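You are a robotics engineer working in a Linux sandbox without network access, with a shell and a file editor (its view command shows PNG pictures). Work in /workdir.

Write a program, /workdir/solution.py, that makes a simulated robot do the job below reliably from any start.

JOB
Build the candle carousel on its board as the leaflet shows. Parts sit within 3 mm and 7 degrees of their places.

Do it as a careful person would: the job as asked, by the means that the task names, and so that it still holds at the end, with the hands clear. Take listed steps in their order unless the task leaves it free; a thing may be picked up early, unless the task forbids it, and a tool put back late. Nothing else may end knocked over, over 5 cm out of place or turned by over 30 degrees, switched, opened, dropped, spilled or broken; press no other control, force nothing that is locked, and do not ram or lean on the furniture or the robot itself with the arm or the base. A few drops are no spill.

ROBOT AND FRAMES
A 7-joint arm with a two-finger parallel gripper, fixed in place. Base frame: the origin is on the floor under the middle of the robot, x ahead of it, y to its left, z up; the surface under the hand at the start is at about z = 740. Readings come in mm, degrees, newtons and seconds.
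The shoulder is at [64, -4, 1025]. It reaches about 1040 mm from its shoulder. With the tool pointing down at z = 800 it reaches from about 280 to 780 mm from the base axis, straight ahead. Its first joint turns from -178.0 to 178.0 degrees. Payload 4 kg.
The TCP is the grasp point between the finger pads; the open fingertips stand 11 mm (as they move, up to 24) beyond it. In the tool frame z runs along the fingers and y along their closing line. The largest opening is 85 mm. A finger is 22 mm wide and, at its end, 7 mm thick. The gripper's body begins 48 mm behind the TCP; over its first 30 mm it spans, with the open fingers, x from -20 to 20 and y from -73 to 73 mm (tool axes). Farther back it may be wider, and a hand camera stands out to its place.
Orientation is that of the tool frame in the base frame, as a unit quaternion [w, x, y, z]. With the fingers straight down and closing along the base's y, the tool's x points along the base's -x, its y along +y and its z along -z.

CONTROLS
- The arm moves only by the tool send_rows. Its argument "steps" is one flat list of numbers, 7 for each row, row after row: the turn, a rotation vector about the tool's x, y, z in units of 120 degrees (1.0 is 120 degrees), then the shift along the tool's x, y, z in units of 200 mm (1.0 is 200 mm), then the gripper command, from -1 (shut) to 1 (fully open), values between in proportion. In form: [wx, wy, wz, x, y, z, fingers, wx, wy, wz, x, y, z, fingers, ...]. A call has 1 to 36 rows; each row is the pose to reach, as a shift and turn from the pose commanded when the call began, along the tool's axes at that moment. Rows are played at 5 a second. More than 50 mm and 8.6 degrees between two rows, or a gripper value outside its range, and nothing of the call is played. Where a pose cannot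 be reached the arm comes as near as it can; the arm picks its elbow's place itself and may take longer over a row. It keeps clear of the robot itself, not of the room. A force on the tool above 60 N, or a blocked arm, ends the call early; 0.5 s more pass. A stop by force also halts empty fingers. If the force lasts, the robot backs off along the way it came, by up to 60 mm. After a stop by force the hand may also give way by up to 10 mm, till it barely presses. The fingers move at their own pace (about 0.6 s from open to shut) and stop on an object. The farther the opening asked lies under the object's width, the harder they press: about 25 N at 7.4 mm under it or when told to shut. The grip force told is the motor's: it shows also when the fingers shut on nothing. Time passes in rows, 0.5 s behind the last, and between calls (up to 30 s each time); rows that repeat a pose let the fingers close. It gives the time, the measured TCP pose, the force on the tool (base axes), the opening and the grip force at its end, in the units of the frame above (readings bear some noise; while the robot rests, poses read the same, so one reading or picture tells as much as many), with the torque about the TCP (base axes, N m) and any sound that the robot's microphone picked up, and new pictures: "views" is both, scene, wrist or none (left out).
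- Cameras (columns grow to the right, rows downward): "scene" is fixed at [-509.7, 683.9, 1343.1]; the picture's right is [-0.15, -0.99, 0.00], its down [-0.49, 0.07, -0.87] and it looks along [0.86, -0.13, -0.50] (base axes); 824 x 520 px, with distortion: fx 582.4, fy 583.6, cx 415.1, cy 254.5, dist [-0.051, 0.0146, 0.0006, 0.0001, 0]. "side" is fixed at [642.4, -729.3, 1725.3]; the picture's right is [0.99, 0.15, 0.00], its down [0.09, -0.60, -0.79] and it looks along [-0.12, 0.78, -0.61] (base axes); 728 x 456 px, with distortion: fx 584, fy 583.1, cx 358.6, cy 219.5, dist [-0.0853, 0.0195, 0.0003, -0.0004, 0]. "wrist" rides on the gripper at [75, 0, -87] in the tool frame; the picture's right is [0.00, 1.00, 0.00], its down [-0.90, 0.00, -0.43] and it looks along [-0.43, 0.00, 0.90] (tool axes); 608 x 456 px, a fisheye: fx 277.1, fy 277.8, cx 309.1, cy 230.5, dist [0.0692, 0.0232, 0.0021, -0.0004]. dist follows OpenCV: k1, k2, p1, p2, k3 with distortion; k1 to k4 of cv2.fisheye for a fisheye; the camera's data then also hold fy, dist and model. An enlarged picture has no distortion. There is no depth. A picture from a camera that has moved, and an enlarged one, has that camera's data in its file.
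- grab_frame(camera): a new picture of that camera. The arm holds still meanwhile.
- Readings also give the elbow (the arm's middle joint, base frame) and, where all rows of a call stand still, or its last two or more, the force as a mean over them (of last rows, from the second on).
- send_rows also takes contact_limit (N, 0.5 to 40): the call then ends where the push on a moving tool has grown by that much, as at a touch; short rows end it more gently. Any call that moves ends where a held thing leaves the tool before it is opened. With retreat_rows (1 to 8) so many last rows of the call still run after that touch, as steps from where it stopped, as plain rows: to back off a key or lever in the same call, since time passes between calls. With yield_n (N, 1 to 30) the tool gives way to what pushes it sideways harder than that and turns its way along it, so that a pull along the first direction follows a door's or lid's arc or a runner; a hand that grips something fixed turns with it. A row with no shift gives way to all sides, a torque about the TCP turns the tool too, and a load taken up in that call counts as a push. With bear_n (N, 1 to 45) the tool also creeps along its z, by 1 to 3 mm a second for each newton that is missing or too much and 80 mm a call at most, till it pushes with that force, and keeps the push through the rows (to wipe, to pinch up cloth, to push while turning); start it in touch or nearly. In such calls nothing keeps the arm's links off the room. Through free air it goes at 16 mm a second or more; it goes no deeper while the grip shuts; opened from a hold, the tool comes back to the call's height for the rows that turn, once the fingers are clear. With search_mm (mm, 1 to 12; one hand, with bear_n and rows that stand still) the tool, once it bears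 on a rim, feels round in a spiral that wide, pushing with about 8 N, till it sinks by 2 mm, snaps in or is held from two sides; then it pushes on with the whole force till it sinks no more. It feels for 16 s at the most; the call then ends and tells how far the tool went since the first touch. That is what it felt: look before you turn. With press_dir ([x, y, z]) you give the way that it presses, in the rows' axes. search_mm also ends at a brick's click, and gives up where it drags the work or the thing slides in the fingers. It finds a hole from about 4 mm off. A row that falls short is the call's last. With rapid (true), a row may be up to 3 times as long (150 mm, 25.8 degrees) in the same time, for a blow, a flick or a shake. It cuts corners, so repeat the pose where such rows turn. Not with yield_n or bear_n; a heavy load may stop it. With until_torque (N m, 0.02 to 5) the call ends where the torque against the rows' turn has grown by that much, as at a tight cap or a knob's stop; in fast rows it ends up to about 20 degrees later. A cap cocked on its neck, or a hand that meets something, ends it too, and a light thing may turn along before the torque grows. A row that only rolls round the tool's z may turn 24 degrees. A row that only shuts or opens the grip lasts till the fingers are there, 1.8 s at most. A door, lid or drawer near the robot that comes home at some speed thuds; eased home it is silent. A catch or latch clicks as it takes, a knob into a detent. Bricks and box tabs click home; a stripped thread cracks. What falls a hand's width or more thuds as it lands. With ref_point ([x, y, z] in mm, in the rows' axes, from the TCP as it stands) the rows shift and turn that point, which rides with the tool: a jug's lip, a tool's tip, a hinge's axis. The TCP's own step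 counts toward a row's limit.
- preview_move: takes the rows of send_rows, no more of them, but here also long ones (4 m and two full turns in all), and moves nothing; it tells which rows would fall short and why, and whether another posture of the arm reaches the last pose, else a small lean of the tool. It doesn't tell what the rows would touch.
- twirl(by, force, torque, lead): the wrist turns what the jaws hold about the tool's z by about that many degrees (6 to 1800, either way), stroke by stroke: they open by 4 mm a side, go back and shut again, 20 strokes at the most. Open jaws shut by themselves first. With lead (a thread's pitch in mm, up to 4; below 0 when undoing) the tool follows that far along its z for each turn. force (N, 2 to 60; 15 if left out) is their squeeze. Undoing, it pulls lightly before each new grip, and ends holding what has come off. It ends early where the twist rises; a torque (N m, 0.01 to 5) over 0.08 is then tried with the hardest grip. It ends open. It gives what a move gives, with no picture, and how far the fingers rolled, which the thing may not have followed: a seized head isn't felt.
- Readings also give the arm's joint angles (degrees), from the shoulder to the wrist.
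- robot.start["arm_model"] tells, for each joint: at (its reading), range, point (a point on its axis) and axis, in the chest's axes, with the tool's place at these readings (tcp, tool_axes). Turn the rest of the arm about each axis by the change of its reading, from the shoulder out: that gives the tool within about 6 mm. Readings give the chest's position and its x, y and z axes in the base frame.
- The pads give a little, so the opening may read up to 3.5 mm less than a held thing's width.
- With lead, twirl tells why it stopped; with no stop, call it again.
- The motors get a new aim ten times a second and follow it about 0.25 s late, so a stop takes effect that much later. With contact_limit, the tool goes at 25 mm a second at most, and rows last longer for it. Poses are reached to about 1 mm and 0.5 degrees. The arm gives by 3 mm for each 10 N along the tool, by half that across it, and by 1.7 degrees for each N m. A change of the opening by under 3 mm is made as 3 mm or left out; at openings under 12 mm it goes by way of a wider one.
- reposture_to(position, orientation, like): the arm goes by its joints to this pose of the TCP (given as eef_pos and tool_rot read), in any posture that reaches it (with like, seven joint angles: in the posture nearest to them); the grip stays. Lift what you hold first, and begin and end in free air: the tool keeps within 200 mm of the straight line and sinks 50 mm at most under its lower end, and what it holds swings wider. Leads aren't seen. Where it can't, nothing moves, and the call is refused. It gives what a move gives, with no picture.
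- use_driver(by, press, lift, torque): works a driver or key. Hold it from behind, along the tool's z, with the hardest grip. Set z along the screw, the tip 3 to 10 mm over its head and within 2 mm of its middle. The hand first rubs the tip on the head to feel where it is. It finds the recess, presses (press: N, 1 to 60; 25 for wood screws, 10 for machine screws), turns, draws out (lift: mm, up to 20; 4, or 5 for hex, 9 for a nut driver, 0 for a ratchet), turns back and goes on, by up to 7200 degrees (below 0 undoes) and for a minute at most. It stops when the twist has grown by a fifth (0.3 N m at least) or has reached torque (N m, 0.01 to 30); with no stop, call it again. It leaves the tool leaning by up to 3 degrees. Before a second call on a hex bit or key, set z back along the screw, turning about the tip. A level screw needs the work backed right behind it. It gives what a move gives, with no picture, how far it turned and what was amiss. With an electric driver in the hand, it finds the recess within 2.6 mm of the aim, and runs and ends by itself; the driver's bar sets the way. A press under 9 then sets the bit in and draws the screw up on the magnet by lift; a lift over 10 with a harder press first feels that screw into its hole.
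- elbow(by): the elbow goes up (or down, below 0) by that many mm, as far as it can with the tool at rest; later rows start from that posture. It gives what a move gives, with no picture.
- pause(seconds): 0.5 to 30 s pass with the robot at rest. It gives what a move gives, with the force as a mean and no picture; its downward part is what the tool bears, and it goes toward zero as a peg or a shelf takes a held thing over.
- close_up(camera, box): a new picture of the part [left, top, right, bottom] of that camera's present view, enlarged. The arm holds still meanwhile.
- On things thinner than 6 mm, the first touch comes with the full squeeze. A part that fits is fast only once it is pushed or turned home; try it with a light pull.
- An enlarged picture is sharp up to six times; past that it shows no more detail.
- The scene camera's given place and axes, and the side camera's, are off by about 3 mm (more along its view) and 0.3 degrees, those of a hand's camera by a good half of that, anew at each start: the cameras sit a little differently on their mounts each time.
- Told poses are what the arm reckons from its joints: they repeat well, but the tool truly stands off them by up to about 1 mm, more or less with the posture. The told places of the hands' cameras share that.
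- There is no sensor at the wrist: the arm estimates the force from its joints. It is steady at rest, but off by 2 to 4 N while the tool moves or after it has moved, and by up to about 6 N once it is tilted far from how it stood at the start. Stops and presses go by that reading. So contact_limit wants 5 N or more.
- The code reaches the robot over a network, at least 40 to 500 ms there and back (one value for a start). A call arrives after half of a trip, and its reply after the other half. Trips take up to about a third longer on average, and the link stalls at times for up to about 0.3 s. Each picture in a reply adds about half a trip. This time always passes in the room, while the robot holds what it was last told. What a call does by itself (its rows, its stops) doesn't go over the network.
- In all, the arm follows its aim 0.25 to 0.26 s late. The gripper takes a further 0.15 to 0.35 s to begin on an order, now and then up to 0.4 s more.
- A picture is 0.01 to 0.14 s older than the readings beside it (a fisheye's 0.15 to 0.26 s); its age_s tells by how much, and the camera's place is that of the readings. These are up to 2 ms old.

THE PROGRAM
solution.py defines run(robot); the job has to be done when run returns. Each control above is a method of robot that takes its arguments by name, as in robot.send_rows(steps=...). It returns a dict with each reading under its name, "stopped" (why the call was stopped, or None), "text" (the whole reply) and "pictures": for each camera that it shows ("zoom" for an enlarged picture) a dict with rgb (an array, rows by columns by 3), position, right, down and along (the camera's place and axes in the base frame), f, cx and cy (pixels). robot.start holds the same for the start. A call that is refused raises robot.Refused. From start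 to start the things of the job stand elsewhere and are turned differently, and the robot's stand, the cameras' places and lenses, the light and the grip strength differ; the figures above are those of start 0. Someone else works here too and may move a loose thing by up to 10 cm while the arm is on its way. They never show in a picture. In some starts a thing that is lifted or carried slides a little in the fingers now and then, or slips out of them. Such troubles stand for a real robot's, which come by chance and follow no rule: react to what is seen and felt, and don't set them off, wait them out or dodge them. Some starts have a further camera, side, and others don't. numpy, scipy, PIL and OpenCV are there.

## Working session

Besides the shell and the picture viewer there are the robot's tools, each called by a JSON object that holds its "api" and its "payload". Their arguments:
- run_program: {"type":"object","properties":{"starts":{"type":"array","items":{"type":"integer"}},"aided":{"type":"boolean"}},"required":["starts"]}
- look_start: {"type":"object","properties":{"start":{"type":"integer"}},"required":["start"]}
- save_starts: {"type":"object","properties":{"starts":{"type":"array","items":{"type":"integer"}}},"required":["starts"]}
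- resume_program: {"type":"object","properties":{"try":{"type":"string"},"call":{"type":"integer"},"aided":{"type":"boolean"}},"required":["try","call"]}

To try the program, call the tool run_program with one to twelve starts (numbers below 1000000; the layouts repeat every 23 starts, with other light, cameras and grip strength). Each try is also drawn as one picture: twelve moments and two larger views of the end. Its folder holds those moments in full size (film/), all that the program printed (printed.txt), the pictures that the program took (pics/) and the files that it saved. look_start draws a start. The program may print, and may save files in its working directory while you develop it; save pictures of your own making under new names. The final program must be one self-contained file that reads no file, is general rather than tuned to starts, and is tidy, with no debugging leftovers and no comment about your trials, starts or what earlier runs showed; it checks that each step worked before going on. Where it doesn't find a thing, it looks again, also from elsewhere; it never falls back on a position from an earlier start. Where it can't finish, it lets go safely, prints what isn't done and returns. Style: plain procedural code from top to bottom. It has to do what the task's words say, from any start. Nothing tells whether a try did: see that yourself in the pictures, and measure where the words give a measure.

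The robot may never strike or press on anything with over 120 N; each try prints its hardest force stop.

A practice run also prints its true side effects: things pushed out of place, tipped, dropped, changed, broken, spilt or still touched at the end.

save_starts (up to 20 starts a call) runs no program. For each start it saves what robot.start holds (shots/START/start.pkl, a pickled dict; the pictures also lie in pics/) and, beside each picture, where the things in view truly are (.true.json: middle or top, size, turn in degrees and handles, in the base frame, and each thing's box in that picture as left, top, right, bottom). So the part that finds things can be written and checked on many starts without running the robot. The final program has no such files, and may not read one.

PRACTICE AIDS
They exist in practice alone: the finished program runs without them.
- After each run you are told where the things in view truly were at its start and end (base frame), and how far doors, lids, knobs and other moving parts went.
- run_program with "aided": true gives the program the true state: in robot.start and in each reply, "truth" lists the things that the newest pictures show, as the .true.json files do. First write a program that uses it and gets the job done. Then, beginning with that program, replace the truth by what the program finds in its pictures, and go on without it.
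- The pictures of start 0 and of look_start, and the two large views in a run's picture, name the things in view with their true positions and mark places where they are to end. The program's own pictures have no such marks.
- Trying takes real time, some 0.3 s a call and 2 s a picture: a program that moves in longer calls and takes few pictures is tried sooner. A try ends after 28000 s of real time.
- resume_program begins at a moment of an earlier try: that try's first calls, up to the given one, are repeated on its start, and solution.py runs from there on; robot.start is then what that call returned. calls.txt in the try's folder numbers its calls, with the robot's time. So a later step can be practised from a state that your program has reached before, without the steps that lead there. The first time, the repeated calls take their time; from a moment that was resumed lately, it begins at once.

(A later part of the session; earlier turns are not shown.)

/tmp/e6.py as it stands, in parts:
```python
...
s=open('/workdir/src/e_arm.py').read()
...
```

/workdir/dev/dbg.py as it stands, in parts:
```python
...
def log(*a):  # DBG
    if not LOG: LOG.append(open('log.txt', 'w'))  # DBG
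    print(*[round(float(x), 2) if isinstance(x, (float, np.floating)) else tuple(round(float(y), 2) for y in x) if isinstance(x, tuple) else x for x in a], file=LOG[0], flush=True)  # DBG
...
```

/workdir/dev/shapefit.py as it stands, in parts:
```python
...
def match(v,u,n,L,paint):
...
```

{"api": "run_program", "payload": {"starts": [144,145,1015,1020,1081,1086,1093,1031,1090,1073,1109,1075]}}

```text
start 144: the program ran to its end; ended at 1100 s after 544 calls; force stops 0; side effects: none; picture: runs/027_start144/film.png
truly, at the start (base frame, mm): carousel tealight middle [57.0, 571.0, 761.0], turned 4.0 degrees; carousel tealight middle [-28.0, 490.0, 755.0], turned -172.0 degrees; carousel tealight middle [159.0, 335.0, 761.0], turned 64.0 degrees; carousel tealight middle [235.0, 276.0, 761.0], turned 43.0 degrees; carousel post middle [551.0, 325.0, 832.0], turned -45.0 degrees; carousel post middle [597.0, 280.0, 832.0], turned -45.0 degrees; carousel turntable middle [462.0, 31.0, 775.0], turned -102.0 degrees; little tree middle [575.0, 388.0, 777.0], turned -72.0 degrees; little tree middle [630.0, 0.0, 751.0], turned -131.0 degrees; little tree middle [657.0, 152.0, 789.0], turned 15.0 degrees; carousel beam middle [428.0, 180.0, 757.0], turned 45.0 degrees; carousel spindle middle [499.0, 286.0, 769.0], turned -171.0 degrees; carousel hub middle [197.0, 477.0, 778.0], turned 67.0 degrees; carousel vane middle [157.0, 674.0, 768.0], turned 45.0 degrees; carousel vane middle [190.0, 641.0, 768.0], turned 45.0 degrees; carousel vane middle [86.0, 485.0, 763.0], turned -127.0 degrees
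truly, at the end (base frame, mm): carousel tealight middle [279.0, 365.0, 773.0], turned -82.0 degrees; carousel tealight middle [350.0, 294.0, 773.0], turned -154.0 degrees; carousel tealight middle [350.0, 436.0, 773.0], turned 87.0 degrees; carousel tealight middle [421.0, 365.0, 773.0], turned 79.0 degrees; carousel post middle [396.0, 318.0, 828.0], turned -34.0 degrees; carousel post middle [303.0, 411.0, 828.0], turned -7.0 degrees; carousel turntable middle [350.0, 365.0, 782.0], turned -45.0 degrees; little tree middle [342.0, 395.0, 813.0], turned -81.0 degrees; little tree middle [380.0, 356.0, 813.0], turned 64.0 degrees; little tree middle [328.0, 343.0, 813.0], turned 53.0 degrees; carousel beam middle [350.0, 365.0, 890.0], turned 135.0 degrees; carousel spindle middle [350.0, 365.0, 875.0], turned -179.0 degrees; carousel hub middle [351.0, 366.0, 962.0], turned 74.0 degrees; carousel vane middle [333.0, 300.0, 952.0], turned -106.0 degrees; carousel vane middle [370.0, 432.0, 951.0], turned 74.0 degrees; carousel vane middle [284.0, 349.0, 952.0], turned -166.0 degrees
At 175 s: the tealight has slipped out of the fingers.
The carousel is built.

start 145: the program ran to its end; ended at 1208 s after 545 calls; force stops 0; side effects: none; picture: runs/027_start145/film.png
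truly, at the start (base frame, mm): carousel tealight middle [147.0, 522.0, 761.0], turned -146.0 degrees; carousel tealight middle [217.0, 477.0, 761.0], turned 172.0 degrees; carousel tealight middle [341.0, 401.0, 761.0], turned 48.0 degrees; carousel tealight middle [268.0, 267.0, 756.0], turned -137.0 degrees; carousel post middle [657.0, 290.0, 832.0], turned -45.0 degrees; carousel post middle [703.0, 244.0, 832.0], turned -45.0 degrees; carousel turntable middle [642.0, 17.0, 776.0], turned 105.0 degrees; little tree middle [844.0, 273.0, 752.0], turned -61.0 degrees; little tree middle [800.0, 169.0, 789.0], turned 55.0 degrees; little tree middle [542.0, 207.0, 789.0], turned 47.0 degrees; carousel beam middle [534.0, 145.0, 757.0], turned 45.0 degrees; carousel spindle middle [589.0, 267.0, 769.0], turned -169.0 degrees; carousel hub middle [250.0, 392.0, 778.0], turned 146.0 degrees; carousel vane middle [263.0, 639.0, 768.0], turned 45.0 degrees; carousel vane middle [296.0, 606.0, 768.0], turned 45.0 degrees; carousel vane middle [328.0, 574.0, 768.0], turned 45.0 degrees
truly, at the end (base frame, mm): carousel tealight middle [456.0, 258.0, 773.0], turned 125.0 degrees; carousel tealight middle [385.0, 329.0, 773.0], turned 104.0 degrees; carousel tealight middle [527.0, 329.0, 773.0], turned 44.0 degrees; carousel tealight middle [456.0, 400.0, 773.0], turned -91.0 degrees; carousel post middle [503.0, 282.0, 828.0], turned -40.0 degrees; carousel post middle [409.0, 376.0, 828.0], turned 90.0 degrees; carousel turntable middle [456.0, 329.0, 782.0], turned 77.0 degrees; little tree middle [486.0, 322.0, 813.0], turned 90.0 degrees; little tree middle [434.0, 307.0, 813.0], turned -127.0 degrees; little tree middle [447.0, 359.0, 813.0], turned 110.0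 degrees; carousel beam middle [456.0, 329.0, 890.0], turned -45.0 degrees; carousel spindle middle [457.0, 329.0, 875.0], turned 49.0 degrees; carousel hub middle [458.0, 328.0, 962.0], turned 135.0 degrees; carousel vane middle [440.0, 262.0, 952.0], turned -105.0 degrees; carousel vane middle [476.0, 395.0, 952.0], turned 75.0 degrees; carousel vane middle [391.0, 311.0, 952.0], turned -165.0 degrees
At 661 s: the spindle has slipped out of the fingers.
The carousel is built.

start 1015: the program ran to its end; ended at 609 s after 241 calls; force stops 0; side effects: carousel light1 on the floor; picture: runs/027_start1015/film.png
truly, at the start (base frame, mm): carousel tealight middle [357.0, 313.0, 761.0], turned 90.0 degrees; carousel tealight middle [279.0, 317.0, 756.0], turned -36.0 degrees; carousel tealight middle [280.0, 126.0, 757.0], turned 145.0 degrees; carousel tealight middle [279.0, -13.0, 756.0], turned -80.0 degrees; carousel post middle [570.0, -210.0, 832.0], turned -94.0 degrees; carousel post middle [570.0, -275.0, 832.0], turned -90.0 degrees; carousel turntable middle [367.0, -401.0, 776.0], turned 165.0 degrees; little tree middle [522.0, -407.0, 789.0], turned -99.0 degrees; little tree middle [535.0, -303.0, 773.0], turned 68.0 degrees; little tree middle [509.0, -281.0, 769.0], turned -28.0 degrees; carousel beam middle [363.0, -243.0, 757.0], turned 24.0 degrees; carousel spindle middle [585.0, -237.0, 784.0], turned -79.0 degrees; carousel hub middle [425.0, 160.0, 778.0], turned -90.0 degrees; carousel vane middle [538.0, 315.0, 768.0], turned 0.0 degrees; carousel vane middle [538.0, 269.0, 768.0], turned 0.0 degrees; carousel vane middle [430.0, 267.0, 763.0], turned 93.0 degrees
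truly, at the end (base frame, mm): carousel tealight middle [405.0, 10.0, 773.0], turned -3.0 degrees; carousel tealight middle [183.0, 199.0, 9.0], turned 85.0 degrees; carousel tealight middle [504.0, 10.0, 773.0], turned 89.0 degrees; carousel tealight middle [505.0, -90.0, 773.0], turned -80.0 degrees; carousel post middle [570.0, -210.0, 832.0], turned -94.0 degrees; carousel post middle [570.0, -275.0, 832.0], turned -90.0 degrees; carousel turntable middle [367.0, -401.0, 776.0], turned 165.0 degrees; little tree middle [522.0, -407.0, 789.0], turned -99.0 degrees; little tree middle [535.0, -303.0, 773.0], turned 68.0 degrees; little tree middle [509.0, -281.0, 769.0], turned -28.0 degrees; carousel beam middle [363.0, -243.0, 757.0], turned 24.0 degrees; carousel spindle middle [585.0, -237.0, 784.0], turned -79.0 degrees; carousel hub middle [425.0, 160.0, 778.0], turned -90.0 degrees; carousel vane middle [538.0, 315.0, 768.0], turned 0.0 degrees; carousel vane middle [538.0, 269.0, 768.0], turned 0.0 degrees; carousel vane middle [430.0, 267.0, 763.0], turned 93.0 degrees
At 292 s: the tealight has slipped out of the fingers.
Not done: tealight, turntable, tree, tree, tree, post, post, beam, spindle, hub, vane, vane, vane, vane, vane, vane

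start 1020: the program ran to its end; ended at 955 s after 488 calls; force stops 0; side effects: none; picture: runs/027_start1020/film.png
truly, at the start (base frame, mm): carousel tealight middle [153.0, 582.0, 761.0], turned 165.0 degrees; carousel tealight middle [69.0, 587.0, 761.0], turned 140.0 degrees; carousel tealight middle [114.0, 421.0, 756.0], turned -30.0 degrees; carousel tealight middle [214.0, 352.0, 761.0], turned -53.0 degrees; carousel post middle [587.0, 361.0, 832.0], turned -45.0 degrees; carousel post middle [633.0, 315.0, 832.0], turned -45.0 degrees; carousel turntable middle [589.0, 112.0, 776.0], turned 103.0 degrees; little tree middle [657.0, 389.0, 777.0], turned 71.0 degrees; little tree middle [515.0, 255.0, 789.0], turned -98.0 degrees; little tree middle [598.0, 294.0, 789.0], turned -31.0 degrees; carousel beam middle [393.0, 201.0, 757.0], turned -37.0 degrees; carousel spindle middle [738.0, 357.0, 757.0], turned 90.0 degrees; carousel hub middle [256.0, 470.0, 778.0], turned -133.0 degrees; carousel vane middle [-9.0, 539.0, 746.0], turned -76.0 degrees; carousel vane middle [225.0, 677.0, 768.0], turned 45.0 degrees; carousel vane middle [258.0, 644.0, 768.0], turned 45.0 degrees
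truly, at the end (base frame, mm): carousel tealight middle [315.0, 399.0, 773.0], turned 169.0 degrees; carousel tealight middle [385.0, 329.0, 773.0], turned 144.0 degrees; carousel tealight middle [385.0, 470.0, 773.0], turned -44.0 degrees; carousel tealight middle [456.0, 400.0, 773.0], turned -120.0 degrees; carousel post middle [432.0, 353.0, 828.0], turned -37.0 degrees; carousel post middle [338.0, 446.0, 828.0], turned -13.0 degrees; carousel turntable middle [385.0, 400.0, 782.0], turned 75.0 degrees; little tree middle [363.0, 378.0, 813.0], turned 93.0 degrees; little tree middle [415.0, 392.0, 813.0], turned -134.0 degrees; little tree middle [378.0, 430.0, 813.0], turned 148.0 degrees; carousel beam middle [385.0, 399.0, 890.0], turned 135.0 degrees; carousel spindle middle [385.0, 399.0, 875.0], turned 139.0 degrees; carousel hub middle [384.0, 399.0, 962.0], turned -166.0 degrees; carousel vane middle [365.0, 333.0, 951.0], turned -106.0 degrees; carousel vane middle [403.0, 465.0, 952.0], turned 74.0 degrees; carousel vane middle [317.0, 382.0, 951.0], turned -166.0 degrees
The carousel is built.

start 1081: the program ran to its end; ended at 1966 s after 770 calls; force stops 0; side effects: none; picture: runs/027_start1081/film.png
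truly, at the start (base frame, mm): carousel tealight middle [20.0, 592.0, 755.0], turned 35.0 degrees; carousel tealight middle [119.0, 520.0, 761.0], turned -148.0 degrees; carousel tealight middle [178.0, 492.0, 761.0], turned 131.0 degrees; carousel tealight middle [240.0, 417.0, 761.0], turned -67.0 degrees; carousel post middle [622.0, 396.0, 832.0], turned -45.0 degrees; carousel post middle [668.0, 350.0, 832.0], turned -45.0 degrees; carousel turntable middle [556.0, 130.0, 776.0], turned -70.0 degrees; little tree middle [749.0, 109.0, 751.0], turned 78.0 degrees; little tree middle [692.0, 484.0, 752.0], turned 138.0 degrees; little tree middle [675.0, 264.0, 770.0], turned -5.0 degrees; carousel beam middle [499.0, 251.0, 757.0], turned 45.0 degrees; carousel spindle middle [761.0, 321.0, 757.0], turned -158.0 degrees; carousel hub middle [296.0, 526.0, 778.0], turned 110.0 degrees; carousel vane middle [229.0, 740.0, 754.0], turned -18.0 degrees; carousel vane middle [169.0, 623.0, 763.0], turned 152.0 degrees; carousel vane middle [293.0, 679.0, 768.0], turned 45.0 degrees
truly, at the end (base frame, mm): carousel tealight middle [421.0, 364.0, 773.0], turned -79.0 degrees; carousel tealight middle [350.0, 435.0, 773.0], turned -138.0 degrees; carousel tealight middle [421.0, 505.0, 773.0], turned 154.0 degrees; carousel tealight middle [491.0, 435.0, 773.0], turned -42.0 degrees; carousel post middle [468.0, 388.0, 828.0], turned 175.0 degrees; carousel post middle [374.0, 481.0, 828.0], turned -81.0 degrees; carousel turntable middle [421.0, 435.0, 782.0], turned -44.0 degrees; little tree middle [399.0, 413.0, 813.0], turned 12.0 degrees; little tree middle [451.0, 427.0, 813.0], turned -141.0 degrees; little tree middle [413.0, 465.0, 813.0], turned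 138.0 degrees; carousel beam middle [421.0, 435.0, 890.0], turned 135.0 degrees; carousel spindle middle [421.0, 435.0, 875.0], turned 47.0 degrees; carousel hub middle [420.0, 436.0, 962.0], turned 75.0 degrees; carousel vane middle [403.0, 369.0, 952.0], turned -105.0 degrees; carousel vane middle [439.0, 502.0, 951.0], turned 75.0 degrees; carousel vane middle [354.0, 418.0, 952.0], turned -165.0 degrees
At 161 s: the tealight is not seen where it was.
At 169 s: the tealight is not where it was seen.
At 562 s: the tree has slipped out of the fingers.
At 1435 s: the fingers missed the vane.
The carousel is built.

start 1086: the program ran to its end; ended at 1494 s after 666 calls; force stops 0; side effects: none; picture: runs/027_start1086/film.png
truly, at the start (base frame, mm): carousel tealight middle [385.0, 264.0, 761.0], turned -62.0 degrees; carousel tealight middle [277.0, 326.0, 755.0], turned -117.0 degrees; carousel tealight middle [319.0, -15.0, 761.0], turned -33.0 degrees; carousel tealight middle [352.0, 169.0, 761.0], turned -145.0 degrees; carousel post middle [570.0, -210.0, 832.0], turned -90.0 degrees; carousel post middle [570.0, -275.0, 832.0], turned -90.0 degrees; carousel turntable middle [354.0, -309.0, 776.0], turned 138.0 degrees; little tree middle [515.0, -367.0, 789.0], turned 155.0 degrees; little tree middle [613.0, -207.0, 789.0], turned 16.0 degrees; little tree middle [434.0, -312.0, 768.0], turned 111.0 degrees; carousel beam middle [380.0, -225.0, 757.0], turned 0.0 degrees; carousel spindle middle [461.0, -411.0, 764.0], turned 94.0 degrees; carousel hub middle [429.0, 187.0, 778.0], turned -169.0 degrees; carousel vane middle [538.0, 315.0, 768.0], turned 0.0 degrees; carousel vane middle [538.0, 269.0, 768.0], turned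 0.0 degrees; carousel vane middle [538.0, 223.0, 768.0], turned 0.0 degrees
truly, at the end (base frame, mm): carousel tealight middle [405.0, 10.0, 773.0], turned -67.0 degrees; carousel tealight middle [404.0, -89.0, 773.0], turned 167.0 degrees; carousel tealight middle [505.0, -89.0, 773.0], turned -56.0 degrees; carousel tealight middle [504.0, 11.0, 773.0], turned -135.0 degrees; carousel post middle [455.0, -106.0, 828.0], turned -82.0 degrees; carousel post middle [455.0, 26.0, 828.0], turned -62.0 degrees; carousel turntable middle [455.0, -39.0, 782.0], turned 151.0 degrees; little tree middle [424.0, -40.0, 813.0], turned 129.0 degrees; little tree middle [470.0, -12.0, 813.0], turned 63.0 degrees; little tree middle [471.0, -66.0, 813.0], turned -131.0 degrees; carousel beam middle [455.0, -40.0, 890.0], turned -90.0 degrees; carousel spindle middle [455.0, -40.0, 875.0], turned 37.0 degrees; carousel hub middle [454.0, -40.0, 962.0], turned 150.0 degrees; carousel vane middle [513.0, -5.0, 952.0], turned 30.0 degrees; carousel vane middle [394.0, -6.0, 952.0], turned 150.0 degrees; carousel vane middle [514.0, -74.0, 952.0], turned -30.0 degrees
At 425 s: the tree has slipped out of the fingers.
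At 676 s: the post has slipped out of the fingers.
At 748 s: the post has slipped out of the fingers.
At 813 s: the post is not seen where it was.
At 819 s: the post is not where it was seen.
At 1280 s: the vane is not where it was seen.
The carousel is built.

start 1093: the program ran to its end; ended at 1261 s after 610 calls; force stops 0; side effects: none; picture: runs/027_start1093/film.png
truly, at the start (base frame, mm): carousel tealight middle [150.0, 472.0, 761.0], turned -69.0 degrees; carousel tealight middle [203.0, 504.0, 761.0], turned 39.0 degrees; carousel tealight middle [187.0, 340.0, 761.0], turned -41.0 degrees; carousel tealight middle [220.0, 248.0, 757.0], turned -44.0 degrees; carousel post middle [622.0, 255.0, 832.0], turned -45.0 degrees; carousel post middle [668.0, 209.0, 832.0], turned -45.0 degrees; carousel turntable middle [624.0, -4.0, 776.0], turned 85.0 degrees; little tree middle [800.0, 170.0, 777.0], turned 72.0 degrees; little tree middle [737.0, 133.0, 789.0], turned -148.0 degrees; little tree middle [677.0, 311.0, 777.0], turned -175.0 degrees; carousel beam middle [461.0, 54.0, 757.0], turned -84.0 degrees; carousel spindle middle [726.0, 282.0, 752.0], turned 21.0 degrees; carousel hub middle [243.0, 440.0, 778.0], turned 24.0 degrees; carousel vane middle [276.0, 654.0, 753.0], turned 65.0 degrees; carousel vane middle [78.0, 390.0, 750.0], turned -46.0 degrees; carousel vane middle [293.0, 538.0, 768.0], turned 45.0 degrees
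truly, at the end (base frame, mm): carousel tealight middle [421.0, 223.0, 773.0], turned -121.0 degrees; carousel tealight middle [349.0, 294.0, 773.0], turned 69.0 degrees; carousel tealight middle [420.0, 365.0, 773.0], turned -21.0 degrees; carousel tealight middle [491.0, 294.0, 773.0], turned -94.0 degrees; carousel post middle [467.0, 247.0, 828.0], turned -36.0 degrees; carousel post middle [374.0, 341.0, 828.0], turned -26.0 degrees; carousel turntable middle [421.0, 294.0, 782.0], turned 74.0 degrees; little tree middle [398.0, 272.0, 813.0], turned -120.0 degrees; little tree middle [413.0, 324.0, 813.0], turned -70.0 degrees; little tree middle [450.0, 285.0, 813.0], turned 159.0 degrees; carousel beam middle [420.0, 294.0, 890.0], turned 135.0 degrees; carousel spindle middle [420.0, 294.0, 875.0], turned 49.0 degrees; carousel hub middle [420.0, 293.0, 962.0], turned 15.0 degrees; carousel vane middle [402.0, 227.0, 951.0], turned -105.0 degrees; carousel vane middle [437.0, 360.0, 952.0], turned 75.0 degrees; carousel vane middle [353.0, 275.0, 951.0], turned -165.0 degrees
At 119 s: the tealight has slipped out of the fingers.
At 259 s: the tealight has slipped out of the fingers.
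At 307 s: the tealight has slipped out of the fingers.
At 730 s: the hub has slipped out of the fingers.
At 1097 s: the vane has slipped out of the fingers.
The carousel is built.

start 1031: the program ran to its end; ended at 1691 s after 648 calls; force stops 0; side effects: none; picture: runs/027_start1031/film.png
truly, at the start (base frame, mm): carousel tealight middle [127.0, 475.0, 755.0], turned -108.0 degrees; carousel tealight middle [175.0, 516.0, 761.0], turned -31.0 degrees; carousel tealight middle [221.0, 458.0, 761.0], turned 164.0 degrees; carousel tealight middle [277.0, 392.0, 761.0], turned 66.0 degrees; carousel post middle [657.0, 361.0, 832.0], turned -45.0 degrees; carousel post middle [703.0, 315.0, 832.0], turned -45.0 degrees; carousel turntable middle [590.0, 164.0, 776.0], turned 64.0 degrees; little tree middle [816.0, 310.0, 777.0], turned -6.0 degrees; little tree middle [740.0, 192.0, 789.0], turned 85.0 degrees; little tree middle [784.0, 318.0, 757.0], turned 139.0 degrees; carousel beam middle [533.0, 216.0, 757.0], turned 45.0 degrees; carousel spindle middle [614.0, 302.0, 767.0], turned -9.0 degrees; carousel hub middle [293.0, 520.0, 778.0], turned -45.0 degrees; carousel vane middle [263.0, 709.0, 768.0], turned 45.0 degrees; carousel vane middle [332.0, 647.0, 763.0], turned 169.0 degrees; carousel vane middle [168.0, 588.0, 763.0], turned -128.0 degrees
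truly, at the end (base frame, mm): carousel tealight middle [455.0, 328.0, 773.0], turned -126.0 degrees; carousel tealight middle [385.0, 400.0, 773.0], turned -116.0 degrees; carousel tealight middle [456.0, 471.0, 773.0], turned -179.0 degrees; carousel tealight middle [528.0, 400.0, 773.0], turned 1.0 degrees; carousel post middle [503.0, 353.0, 828.0], turned 34.0 degrees; carousel post middle [409.0, 446.0, 828.0], turned 138.0 degrees; carousel turntable middle [456.0, 400.0, 782.0], turned 73.0 degrees; little tree middle [449.0, 430.0, 813.0], turned -135.0 degrees; little tree middle [486.0, 391.0, 813.0], turned 79.0 degrees; little tree middle [434.0, 378.0, 813.0], turned 45.0 degrees; carousel beam middle [457.0, 400.0, 890.0], turned 135.0 degrees; carousel spindle middle [457.0, 400.0, 875.0], turned -96.0 degrees; carousel hub middle [458.0, 399.0, 962.0], turned -46.0 degrees; carousel vane middle [439.0, 333.0, 951.0], turned -106.0 degrees; carousel vane middle [391.0, 382.0, 952.0], turned -165.0 degrees; carousel vane middle [476.0, 466.0, 952.0], turned 74.0 degrees
At 172 s: the tealight is not seen where it was.
At 181 s: the tealight is not where it was seen.
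At 1284 s: no room to lay the vane down.
At 1464 s: the fingers missed the vane.
The carousel is built.

start 1090: the program ran to its end; ended at 1055 s after 494 calls; force stops 0; side effects: none; picture: runs/027_start1090/film.png
truly, at the start (base frame, mm): carousel tealight middle [52.0, 555.0, 756.0], turned -15.0 degrees; carousel tealight middle [125.0, 530.0, 761.0], turned -156.0 degrees; carousel tealight middle [190.0, 487.0, 761.0], turned 164.0 degrees; carousel tealight middle [258.0, 392.0, 761.0], turned -58.0 degrees; carousel post middle [622.0, 396.0, 832.0], turned -45.0 degrees; carousel post middle [668.0, 350.0, 832.0], turned -45.0 degrees; carousel turntable middle [610.0, 91.0, 775.0], turned 119.0 degrees; little tree middle [525.0, 140.0, 789.0], turned 47.0 degrees; little tree middle [595.0, 250.0, 789.0], turned -92.0 degrees; little tree middle [740.0, 379.0, 777.0], turned -89.0 degrees; carousel beam middle [450.0, 252.0, 757.0], turned 24.0 degrees; carousel spindle middle [705.0, 220.0, 764.0], turned -51.0 degrees; carousel hub middle [272.0, 538.0, 778.0], turned -78.0 degrees; carousel vane middle [228.0, 744.0, 768.0], turned 45.0 degrees; carousel vane middle [261.0, 712.0, 768.0], turned 45.0 degrees; carousel vane middle [293.0, 679.0, 768.0], turned 45.0 degrees
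truly, at the end (base frame, mm): carousel tealight middle [421.0, 364.0, 773.0], turned -146.0 degrees; carousel tealight middle [350.0, 435.0, 773.0], turned 120.0 degrees; carousel tealight middle [420.0, 506.0, 773.0], turned 175.0 degrees; carousel tealight middle [491.0, 436.0, 773.0], turned -27.0 degrees; carousel post middle [468.0, 389.0, 828.0], turned 28.0 degrees; carousel post middle [374.0, 482.0, 828.0], turned -85.0 degrees; carousel turntable middle [421.0, 435.0, 782.0], turned -164.0 degrees; little tree middle [412.0, 465.0, 813.0], turned 118.0 degrees; little tree middle [451.0, 428.0, 813.0], turned -103.0 degrees; little tree middle [400.0, 413.0, 813.0], turned -123.0 degrees; carousel beam middle [421.0, 435.0, 890.0], turned 135.0 degrees; carousel spindle middle [422.0, 435.0, 875.0], turned 117.0 degrees; carousel hub middle [422.0, 434.0, 962.0], turned -104.0 degrees; carousel vane middle [405.0, 368.0, 952.0], turned -104.0 degrees; carousel vane middle [439.0, 501.0, 952.0], turned 76.0 degrees; carousel vane middle [356.0, 416.0, 952.0], turned -164.0 degrees
The carousel is built.

start 1073: the program ran to its end; ended at 1544 s after 635 calls; force stops 0; side effects: none; picture: runs/027_start1073/film.png
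truly, at the start (base frame, mm): carousel tealight middle [72.0, 528.0, 761.0], turned -106.0 degrees; carousel tealight middle [221.0, 310.0, 755.0], turned 31.0 degrees; carousel tealight middle [160.0, 377.0, 756.0], turned 111.0 degrees; carousel tealight middle [215.0, 421.0, 761.0], turned -45.0 degrees; carousel post middle [587.0, 361.0, 832.0], turned -45.0 degrees; carousel post middle [633.0, 315.0, 832.0], turned -45.0 degrees; carousel turntable middle [585.0, 88.0, 776.0], turned 155.0 degrees; little tree middle [507.0, 160.0, 789.0], turned -55.0 degrees; little tree middle [807.0, 305.0, 751.0], turned 123.0 degrees; little tree middle [629.0, 242.0, 789.0], turned 129.0 degrees; carousel beam middle [452.0, 203.0, 757.0], turned 35.0 degrees; carousel spindle middle [669.0, 372.0, 757.0], turned -103.0 degrees; carousel hub middle [223.0, 520.0, 778.0], turned -45.0 degrees; carousel vane middle [193.0, 709.0, 768.0], turned 45.0 degrees; carousel vane middle [225.0, 677.0, 768.0], turned 45.0 degrees; carousel vane middle [124.0, 621.0, 757.0], turned 115.0 degrees
truly, at the end (base frame, mm): carousel tealight middle [385.0, 328.0, 773.0], turned -108.0 degrees; carousel tealight middle [456.0, 399.0, 773.0], turned -29.0 degrees; carousel tealight middle [385.0, 469.0, 773.0], turned 78.0 degrees; carousel tealight middle [314.0, 398.0, 773.0], turned -67.0 degrees; carousel post middle [432.0, 352.0, 828.0], turned -38.0 degrees; carousel post middle [338.0, 445.0, 828.0], turned -12.0 degrees; carousel turntable middle [385.0, 399.0, 782.0], turned -166.0 degrees; little tree middle [378.0, 429.0, 813.0], turned 8.0 degrees; little tree middle [415.0, 390.0, 813.0], turned -98.0 degrees; little tree middle [363.0, 378.0, 813.0], turned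 150.0 degrees; carousel beam middle [385.0, 398.0, 890.0], turned 135.0 degrees; carousel spindle middle [386.0, 398.0, 875.0], turned -76.0 degrees; carousel hub middle [386.0, 397.0, 962.0], turned -46.0 degrees; carousel vane middle [368.0, 331.0, 951.0], turned -106.0 degrees; carousel vane middle [320.0, 381.0, 952.0], turned -166.0 degrees; carousel vane middle [405.0, 464.0, 952.0], turned 74.0 degrees
At 115 s: the tealight is not seen where it was.
At 122 s: the tealight is not where it was seen.
At 217 s: the tealight does not sit right.
At 1064 s: the vane has slipped out of the fingers.
At 1370 s: the vane has slipped out of the fingers.
The carousel is built.

start 1109: the program ran to its end; ended at 1152 s after 507 calls; force stops 0; side effects: none; picture: runs/027_start1109/film.png
truly, at the start (base frame, mm): carousel tealight middle [385.0, 264.0, 761.0], turned -62.0 degrees; carousel tealight middle [277.0, 326.0, 755.0], turned -117.0 degrees; carousel tealight middle [319.0, -15.0, 761.0], turned -33.0 degrees; carousel tealight middle [352.0, 169.0, 761.0], turned -145.0 degrees; carousel post middle [570.0, -210.0, 832.0], turned -90.0 degrees; carousel post middle [570.0, -275.0, 832.0], turned -90.0 degrees; carousel turntable middle [354.0, -309.0, 776.0], turned 138.0 degrees; little tree middle [515.0, -367.0, 789.0], turned 155.0 degrees; little tree middle [613.0, -207.0, 789.0], turned 16.0 degrees; little tree middle [434.0, -312.0, 768.0], turned 111.0 degrees; carousel beam middle [380.0, -225.0, 757.0], turned 0.0 degrees; carousel spindle middle [461.0, -411.0, 764.0], turned 94.0 degrees; carousel hub middle [429.0, 187.0, 778.0], turned -169.0 degrees; carousel vane middle [538.0, 315.0, 768.0], turned 0.0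 degrees; carousel vane middle [538.0, 269.0, 768.0], turned 0.0 degrees; carousel vane middle [538.0, 223.0, 768.0], turned 0.0 degrees
truly, at the end (base frame, mm): carousel tealight middle [405.0, 10.0, 773.0], turned -141.0 degrees; carousel tealight middle [405.0, -90.0, 773.0], turned -134.0 degrees; carousel tealight middle [506.0, -90.0, 773.0], turned -27.0 degrees; carousel tealight middle [505.0, 10.0, 773.0], turned -122.0 degrees; carousel post middle [455.0, -106.0, 828.0], turned -83.0 degrees; carousel post middle [455.0, 26.0, 828.0], turned -60.0 degrees; carousel turntable middle [455.0, -40.0, 782.0], turned 154.0 degrees; little tree middle [425.0, -42.0, 813.0], turned -170.0 degrees; little tree middle [469.0, -12.0, 813.0], turned 64.0 degrees; little tree middle [473.0, -66.0, 813.0], turned -129.0 degrees; carousel beam middle [455.0, -40.0, 890.0], turned -90.0 degrees; carousel spindle middle [455.0, -39.0, 875.0], turned 41.0 degrees; carousel hub middle [455.0, -39.0, 962.0], turned 150.0 degrees; carousel vane middle [395.0, -73.0, 952.0], turned -150.0 degrees; carousel vane middle [515.0, -5.0, 951.0], turned 30.0 degrees; carousel vane middle [395.0, -4.0, 951.0], turned 150.0 degrees
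At 113 s: the tealight is not seen where it was.
At 121 s: the tealight is not where it was seen.
The carousel is built.

start 1075: the program ran to its end; ended at 1025 s after 520 calls; force stops 0; side effects: none; picture: runs/027_start1075/film.png
truly, at the start (base frame, mm): carousel tealight middle [28.0, 588.0, 761.0], turned 1.0 degrees; carousel tealight middle [131.0, 578.0, 761.0], turned 162.0 degrees; carousel tealight middle [196.0, 548.0, 761.0], turned -100.0 degrees; carousel tealight middle [162.0, 407.0, 761.0], turned -51.0 degrees; carousel post middle [551.0, 396.0, 832.0], turned -45.0 degrees; carousel post middle [597.0, 350.0, 832.0], turned -45.0 degrees; carousel turntable middle [562.0, 206.0, 776.0], turned 151.0 degrees; little tree middle [457.0, 103.0, 789.0], turned 5.0 degrees; little tree middle [721.0, 407.0, 752.0], turned -55.0 degrees; little tree middle [383.0, 201.0, 789.0], turned 35.0 degrees; carousel beam middle [365.0, 256.0, 757.0], turned 37.0 degrees; carousel spindle middle [471.0, 244.0, 769.0], turned -38.0 degrees; carousel hub middle [226.0, 305.0, 774.0], turned -37.0 degrees; carousel vane middle [157.0, 745.0, 768.0], turned 45.0 degrees; carousel vane middle [190.0, 712.0, 768.0], turned 45.0 degrees; carousel vane middle [222.0, 680.0, 768.0], turned 45.0 degrees
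truly, at the end (base frame, mm): carousel tealight middle [350.0, 364.0, 773.0], turned 5.0 degrees; carousel tealight middle [279.0, 436.0, 773.0], turned 172.0 degrees; carousel tealight middle [350.0, 506.0, 773.0], turned -81.0 degrees; carousel tealight middle [420.0, 436.0, 773.0], turned -32.0 degrees; carousel post middle [396.0, 389.0, 828.0], turned -33.0 degrees; carousel post middle [303.0, 482.0, 828.0], turned -23.0 degrees; carousel turntable middle [350.0, 435.0, 782.0], turned -165.0 degrees; little tree middle [328.0, 414.0, 813.0], turned 47.0 degrees; little tree middle [380.0, 427.0, 813.0], turned 29.0 degrees; little tree middle [342.0, 465.0, 813.0], turned 100.0 degrees; carousel beam middle [350.0, 435.0, 890.0], turned 135.0 degrees; carousel spindle middle [350.0, 436.0, 875.0], turned -143.0 degrees; carousel hub middle [351.0, 436.0, 962.0], turned -104.0 degrees; carousel vane middle [334.0, 369.0, 952.0], turned -104.0 degrees; carousel vane middle [368.0, 502.0, 951.0], turned 76.0 degrees; carousel vane middle [284.0, 417.0, 952.0], turned -164.0 degrees
The carousel is built.
```

```bash
cd /workdir; L=runs/027_start1015/log.txt; n=$(grep -a -n "^reading 2[6-9][0-9]\." $L | head -1 | cut -d: -f1); sed -n "$n,+75p" $L | grep -av "   try" | cut -c1-230
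```

```text
reading 260.2 [404.1    9.05 807.5 ] [0.3, -0.7, -0.6] 37.4 5.8 [14.1, 28.6, 16.0, 124.5, -14.5, 28.7, -32.1] None []
   aim error [0.2 0.1 0.3] 0.17 3 {}
   lined up [-0.08  0.36]
reading 262.9 [404.3    8.65 797.9 ] [-1.4, -0.8, 4.5] 37.4 6.7 [13.3, 30.0, 15.2, 124.9, -15.3, 26.8, -31.3] None []
   aim error [ 0.4 -0.3  1.9] 0.24 10 {'contact_limit': 8.0}
insert tealight (0.0, 0.0) height -0.36 force [-1.4, -0.8, 4.5] side [ 0.16 -0.13]
reading 265.1 [404.4    8.65 797.8 ] [-0.3, -0.8, -0.5] 47.9 0.2 [13.3, 30.0, 15.2, 124.9, -15.3, 26.9, -31.3] None []
   aim error [ 0.5 -0.3  1.8] 0.17 3 {}
reading 267.5 [404.6    8.95 841.2 ] [0.1, 0.6, -0.7] 47.9 0.2 [16.2, 24.0, 18.5, 122.6, -11.7, 35.1, -34.5] None []
   aim error [ 0.7 -0.4  0.2] 0.24 8 {}
seated tealight share 0.93 painted 0.91 yaw 0.1
   kept 24 seated
   stands [-0.12 -0.27  0.1 ] tilt 0.28
=== seat tealight go 1 t 267.5 cpu 46.94
travel [403.92   9.34 840.96] [247.33 293.78 852.86] 840.96 [ 49.3   24.69   0.   117.83 -13.35  42.4  -19.44] 
reading 271.7 [247.4  293.35 852.3 ] [-0.2, -0.3, -0.5] 47.9 0.2 [43.2, 25.4, -8.0, 117.3, -8.4, 42.0, -24.5] None []
   aim error [ 0.1 -0.4 -0.6] 0.27 15 {'views': 'wrist'}
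travel [247.33 293.78 852.86] [257.71 317.04 857.92] 852.86 [65.38 39.83  0.   92.92  9.56 72.58 -9.48] 
reading 275.6 [257.9  316.65 857.6 ] [-0.1, -0.3, 0.2] 47.9 0.0 [59.5, 40.6, -9.3, 92.3, 14.6, 73.9, -14.6] None []
   aim error [ 0.2 -0.4 -0.3] 0.2 13 {'views': 'wrist'}
inspect tealight [-357.08 -176.76  -13.34] tilt 27.29 score 0.9 moved 1.88
   kept 25 inspect
   stands [-125.57  407.14  -16.48] tilt 27.28
plan tealight 1.59 (1.14, 0.3, 0.16) spare 10.0 tilts 16.01 15.0 tcp in part [-1.67  0.   34.54]
travel [257.71 317.04 857.92] [256.93 322.58 823.65] 823.65 [ 71.23  30.77   0.   116.81  26.04  38.23 -65.25] 
reading 280.2 [256.3  322.45 823.7 ] [0.1, -0.3, -0.6] 47.9 0.0 [75.4, 30.7, 5.7, 116.9, 21.8, 37.2, -61.3] None []
   aim error [-0.6 -0.1  0. ] 0.18 12 {}
last look tealight painted 0.91 share 0.91 moved 0.15
   kept 26 last
reading 282.1 [259.7  321.25 816.  ] [0.0, 0.7, -0.1] 47.9 0.1 [75.2, 31.8, 6.0, 117.2, 22.2, 35.8, -61.4] None []
   aim error [ 0.2 -0.2  0.1] 0.34 3 {}
reading 284.9 [267.9  316.65 780.6 ] [-0.5, -0.1, -0.3] 47.9 0.1 [75.0, 36.5, 7.6, 118.9, 24.1, 29.1, -62.6] None []
   aim error [ 0.4 -0.   0.4] 0.31 10 {'contact_limit': 10}
reading 286.6 [268.3  316.25 780.6 ] [-0.1, 0.3, 2.3] 37.4 6.4 [74.8, 36.4, 7.7, 119.1, 24.1, 28.8, -62.6] None []
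   aim error [ 0.8 -0.4  0.4] 0.24 3 {}
reading 289.2 [267.7  316.05 810.1 ] [-0.1, 0.7, -1.1] 37.4 6.2 [73.9, 32.2, 6.3, 118.1, 22.9, 33.8, -60.4] None []
   aim error [ 0.2 -0.6 -0.1] 0.19 9 {}
held tealight score 0.9 (0.0,) tip moved [0.2  0.17 0.58] [-0.32  0.42  0.13]
   kept 27 held
travel [267.53 316.69 810.23] [405.43 -93.24 820.63] 860.23 [-20.95  34.95  -0.   107.99  -8.4   51.36 -17.99] 
reading 291.5 [277.9  306.85 860.1 ] [-0.6, 1.3, -0.2] 33.9 0.1 [70.3, 25.8, 4.8, 115.4, 19.5, 42.7, -55.5] stopped in row 6: the held thing left the tool; the commanded pose is now the measured one ['stopped in row 6: the held th
   aim error [-127.5  400.1   39.5] 76.38 25 {}
TROUBLE the tealight has slipped out of the fingers
reading 293.1 [278.   306.95 860.3 ] [-0.6, 1.2, 0.0] 39.9 0.0 [70.4, 25.8, 4.8, 115.3, 19.6, 42.8, -55.6] None ['heard: thud']
   aim error [ 0.2 -0.7  0.6] 0.29 2 {}
travel [277.79 307.7  859.75] [211.82 314.12 927.78] 859.75 [ 78.32  18.11   0.   111.83  19.24  58.01 -48.54] 
reading 295.8 [212.1  313.65 928.4 ] [-0.1, -0.7, -1.3] 39.9 0.0 [76.8, 18.2, -1.6, 111.5, 19.6, 58.4, -48.9] None []
   aim error [ 0.3 -0.5  0.6] 0.26 9 {'views': 'wrist'}
travel [211.82 314.12 927.78] [285.24 307.21 942.82] 927.78 [ 46.26  16.93   0.   107.76 -10.81  56.37 -80.18] 
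reading 300.2 [285.1  305.65 943.4 ] [-0.4, -0.3, 0.1] 39.9 0.2 [55.0, 16.6, 11.6, 108.4, -15.0, 57.0, -75.5] None []
   aim error [-0.1 -1.6  0.6] 0.42 17 {'views': 'wrist'}
travel [285.24 307.21 942.82] [319.52 359.36 932.88] 932.88 [ 52.11  43.64   0.    68.77  -2.69  94.07 -30.85] 
reading 304.2 [320.   358.45 933.2 ] [-0.9, -1.0, 0.5] 39.9 0.0 [52.0, 43.3, 0.3, 69.2, -3.1, 93.6, -30.5] None []
   aim error [ 0.5 -0.9  0.3] 0.55 15 {'views': 'wrist'}
```

```bash
cd /workdir && awk '/going from place to place/{p=1} p' src/f_plan.py | grep -v "# DBG"; awk '/taking and setting down/{p=1} /^def measure_built|^def drag|^def feel|^def lookout/{if(p)exit} p' src/h_act.py | grep -v "# DBG" | head -150
```

```text
# ---------------------------------------------------------------- going from place to place

def present_load():
    if S["held"]:
        return load_of(S["hold"], S["held"]["kind"], S["grip"])
    return load_of(min(S["width"], S["reading"]["opening"]), spare=abs(S["width"] - S["reading"]["opening"]))


def way_to(end):
    """Rows that go up, across and down to a tool pose, no higher than is needed to pass everything.
    Where there is no such way, it begins or ends with a step aside."""
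    start = S["aim"]
    near, load = obstacles(others(S["held"]), start[:3, 3], end[:3, 3]), present_load()
    wide = with_unseen(near)
    for first, last in itertools.product((False, True), repeat=2):
        A, B = (step_aside(T, load, near, wide) if aside else T for T, aside in ((start, first), (end, last)))
        for level in np.arange(min(A[2, 3], B[2, 3]), S["board"][2, 3] + 480, 25):
            a, b = way_up(A, level, load, wide), way_up(B, level, load, wide)
            a, b = (way_up(T, level, load, near) if top is None else top for T, top in ((A, a), (B, b)))
            if a is not None and b is not None and all(room_at(T, load, wide) > 16 for T in sweep(a, b)):
                rows = paced([A, a], 25.0) + paced(sweep(a, b), 32.0 if S["held"] else 45.0) + [b] + paced([b, B], 25.0)
                return paced([start, A], 15.0) * first + rows + paced([B, end], 15.0) * last + [end] * 2
    raise Trouble("no clear way for the hand")


def high_over_all():
    """The highest pose, up to well over the finished carousel, that the hand reaches by a straight move."""
    near, load = obstacles(others(S["held"]), S["aim"][:3, 3]), present_load()
    tops = (way_up(S["aim"], level, load, near) for level in np.arange(S["board"][2, 3] + 440, S["aim"][2, 3], -25))
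    return next((top for top in tops if top is not None), S["aim"])


def travel(B, **options):
    """Takes the hand to a tool pose, and leaves the arm in the elbow-up posture."""
    for _ in range(2):
        arrived = play(way_to(B), **options)
        if S["held"]:
            check_hold()
        if np.dot(apart(S["aim"], S["tool"]), (1, 2)) > 3.0 and arrived:
            S["aim"] = between(S["aim"], S["tool"], 0.7)
        if raise_elbow(**options):
            break
        turn_shoulder_back(high_over_all())
        arrived = False
    if not arrived:
        S["shunned"].append(B)
        raise Trouble("the hand was stopped on its way")


def viewpoint(points, distance, unlike=(), skip=None, lean=0.0, least=0.0):
    """A tool pose from which the hand camera sees the points well, and from another side than from
    the places in unlike. skip: the part that is looked at; of a tealight the wax has to show.
    lean: the wanted angle between the line of sight and the vertical; below 0 it insists on the vertical.
    least: the lowest height for the TCP."""
    face = skip["T"][:3, 2] if skip and skip["kind"]["name"] == "tealight" else UP
    middle = (points.min(0) + points.max(0)) / 2
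    points = points[::len(points) // 40 + 1]
    cover = [t for t in others(skip) if "holds" in t["kind"] and np.linalg.norm(middle_of(t) - middle) < 260]
    ahead = turn("x", 180) @ turn("y", 8) @ shift(*-S["eye"][:3, 3])
    rolls = np.array([turn("z", a) @ ahead for a in range(0, 360, 20)])
    now = joints_for(S["aim"])[:, None]
    tools, costs = [], []
    for tilt, bearing in [(0, 0)] + list(itertools.product((17, 34, 48), range(0, 360, 40))):
        out = turn("z", bearing)[:3, :3] @ turn("y", tilt)[:3, 2]
        eye = pose(swing(UP, out), middle + distance * out)
        hidden = behind_things(dict(told=eye), points, cover).mean()
        hidden += max(0, 0.5 - out @ face)
        alike = sum(max(0, 33 - angle(out, other - middle)) for other in unlike)
        T = eye @ rolls
        slack = ease(T)
        tools.append(T)
        costs.append(4 * hidden + alike / 8 + (abs(tilt - lean) / 35) ** 2 + np.abs(joints_for(T) - now).max(0) / 120
                     + np.where((slack < 2) | (T[:, 2, 3] < least), np.inf, np.clip(1 - slack / 20, 0, 1)))
    tools, costs = np.concatenate(tools), np.concatenate(costs)
    for T in S["shunned"]:
        costs += 3.0 * (np.linalg.norm(tools[:, :3, 3] - T[:3, 3], axis=1) < 50)
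    near, load = with_unseen(obstacles(others(S["held"]))), present_load()
    for k in np.argsort(costs)[:np.isfinite(costs).sum()]:
        if room_at(tools[k], load, near) > 20 and has_way_out(tools[k], load, near):
            return tools[k]
    if distance > 450:
        raise Trouble("no place to look from")
    return viewpoint(points, distance + 60, unlike, skip, lean, least)
# ---------------------------------------------------------------- taking and setting down

HOME = 2.0  # a part that stands no higher than this over its place is in


def let_go(width):
    """Opens the fingers and draws them back."""
    thing = S["held"]
    if thing:
        thing["T"], S["held"] = S["tool"] @ S["grip"], None
    set_fingers(width, 3)
    move(S["aim"] @ shift(0, 0, -BACK), 10, rest=2)


def grasp(thing, plan, views):
    """Shuts the fingers on the part as planned, after a last look. Gives the part's pose in the tool's frame."""
    kind, width = thing["kind"], plan["width"]
    held_at = inverse(thing["T"]) @ plan["tool"]
    S["width"] = width + plan["spare"]
    S["shunned"].append(plan["tool"])
    thing["misses"] += 1
    travel(plan["tool"] @ shift(0, 0, -BACK))
    view = close_view(cloud_of(thing), 14)
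    painted = filled(kind, thing["T"], [view], others(thing))
    T, share = fit(kind, thing["T"], views + [view], others(thing), 2.5)
    T, share = fit(kind, T, [view], others(thing), 1.5, (0.5, 0.5, 0.3, 0.3, 0.3, 0.5), 0.1)
    if share < 0.4 or (painted < 0.5 and share < 0.7):
        raise Trouble(f"the {kind['name']} is not seen where it was")
    stand_at(thing, T)
    start, there = S["aim"], T @ held_at
    move(aim_for(there @ shift(0, 0, 8 - BACK)), 8, rest=1)
    if not move(aim_for(there), 5, rest=1, contact_limit=10) and apart(S["tool"], there)[0] > 2.0:
        move(start, 8)
        raise Trouble(f"the hand met something at the {kind['name']}")
    set_fingers(width - kind.get("squeeze", width), 3)
    if hand_empty() or not -4.0 < S["reading"]["opening"] - width < 3.0:
        let_go(width + plan["spare"] + 4)
        raise Trouble(f"the fingers missed the {kind['name']}")
    S["shunned"].pop()
    thing["misses"] = 0
    return moved(inverse(plan["G"]), (inverse(S["tool"]) @ there)[:3, 3] * [1, 0, 1])


def pick(thing, plan, views):
    """Takes the part as planned and lifts it clear."""
    S["grip"] = grasp(thing, plan, views)
    S["held"], S["hold"], S["came from"], thing["kind"]["lifted"] = thing, plan["width"], thing["T"], True
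    if not move(moved(S["aim"], 30 * UP), 6, rest=2):
        check_hold()
        raise Trouble(f"the {thing['kind']['name']} could not be lifted")
    measure_held()
```

```bash
cd /workdir && cat > dev/t_slips.py <<'E'
import glob,re,numpy as np
np.set_printoptions(suppress=True,precision=0,linewidth=200)
num=lambda s:np.array([float(x) for x in s.split()])
rows=[]
for f in sorted(glob.glob('/workdir/runs/01[2789]_start*/log.txt')+glob.glob('/workdir/runs/013_start*/log.txt')+glob.glob('/workdir/runs/02*_start*/log.txt')):
    L=open(f,errors='ignore').read().split('\n'); B=None
    for i,l in enumerate(L):
        m=re.match(r'base \[(.*?)\] (\S+)',l)
        if m: c=num(m[1]); a=np.radians(float(m[2])); R=np.array([[np.cos(a),np.sin(a),0],[-np.sin(a),np.cos(a),0],[0,0,1]]); ob=lambda p:R@(p-c)
        m=re.match(r'TROUBLE the (\w+) has slipped',l)
        if m:
            r=next(x for x in L[i::-1] if x.startswith('reading')); p=ob(num(re.search(r'\[(.*?)\]',r)[1]))
            ins=next(x for x in L[i::-1] if x.startswith('inspect '+m[1])); p0=num(re.search(r'\[(.*?)\]',ins)[1])
            q=None
            for x in L[i:]:
                k=re.match(r'found '+m[1]+r' \w+ \[\(array\(\[(.*?)\]',x)
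                if k: q=num(k[1].replace(',',' ')); break
            rows.append((m[1],f.split('/')[3],p0,p,q))
for n,run,p0,p,q in sorted(rows,key=lambda r:r[0]): print(n,run[:3],run[9:],'from',p0[:2],'at',p,'->',None if q is None else q[:2],None if q is None else round(np.linalg.norm((q-p)[:2])))
E
python dev/t_slips.py
```

```text
beam 017 103 from [158. -94.] at [126. -67. 192.] -> [141. -79.] 19
beam 018 115 from [186. -75.] at [140. -48. 191.] -> [152. -59.] 16
beam 019 127 from [ 197. -142.] at [ 199. -140.   41.] -> [ 197. -141.] 2
hub 027 1093 from [-229.  -21.] at [-229.  -21.   58.] -> [-229.  -21.] 0
post 027 1086 from [240. -83.] at [204. -12. 214.] -> [258. -82.] 88
post 027 1086 from [258. -83.] at [251. -20.  40.] -> [248. -80.] 60
spindle 013 6 from [160.  48.] at [90. 96. 45.] -> [162.  49.] 86
spindle 027 145 from [137.  49.] at [-18. -10. 194.] -> None None
tealight 013 13 from [-212. -177.] at [-214. -187.   40.] -> [-214. -177.] 10
tealight 013 17 from [-256.  -53.] at [-257.  -53.   42.] -> [-258.  -53.] 1
tealight 017 21 from [-274.  -34.] at [-274.  -34.   41.] -> [-274.  -35.] 1
tealight 018 116 from [ -10. -138.] at [  -9. -138.   45.] -> [ -10. -139.] 1
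tealight 018 120 from [ -25. -136.] at [ -25. -135.   47.] -> [ -25. -136.] 1
tealight 018 120 from [-304.  -70.] at [-271.  -55.   96.] -> [-305.  -70.] 37
tealight 019 122 from [-273.  -64.] at [-234.  -54.   70.] -> [-274.  -64.] 41
tealight 019 122 from [-274.  -63.] at [-274.  -63.   37.] -> [-274.  -64.] 1
tealight 019 127 from [-317.  -65.] at [-317.  -64.   46.] -> [-317.  -65.] 1
tealight 019 132 from [-335. -119.] at [-137.  -41.   70.] -> [-206.  -54.] 70
tealight 027 1015 from [-357. -177.] at [-348. -177.   90.] -> None None
tealight 027 1093 from [-110. -173.] at [-76. -62.  72.] -> [ -96. -107.] 49
tealight 027 1093 from [-317.  -64.] at [ 36. -44.  96.] -> [-14. -28.] 52
tealight 027 1093 from [-14. -29.] at [  5. -34.  73.] -> [-11. -29.] 17
tealight 027 144 from [-114. -156.] at [-115. -155.   45.] -> [-116. -157.] 2
tree 017 109 from [ 310. -159.] at [230. -95.  93.] -> [256. -87.] 27
tree 018 112 from [447. -20.] at [414.  -1. 179.] -> [340. -15.] 76
tree 027 1081 from [462.   1.] at [460.   0. 104.] -> [474.   7.] 16
tree 027 1086 from [327.  60.] at [216.  65. 173.] -> [250.  85.] 39
turntable 018 120 from [ 269. -102.] at [227. -75.  92.] -> [ 258. -109.] 46
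vane 013 13 from [-171.   83.] at [-171.   43.   49.] -> [-171.   84.] 41
vane 017 103 from [-358.  121.] at [-230. -140.   45.] -> [-190.  -90.] 65
vane 017 109 from [-355.   83.] at [-252.   38.  281.] -> [-256.   85.] 48
vane 018 115 from [-343.   82.] at [-363.   70.   42.] -> [-344.   77.] 20
vane 019 127 from [-357.  154.] at [-247.   67.  281.] -> [-273.  109.] 50
vane 027 1073 from [-309.   83.] at [-142.   38.  270.] -> [-208.   81.] 79
vane 027 1073 from [-355.   83.] at [-356.   48.   58.] -> [-355.   85.] 37
vane 027 1093 from [-356.  154.] at [-348.  102.  215.] -> [-349.  147.] 45
```

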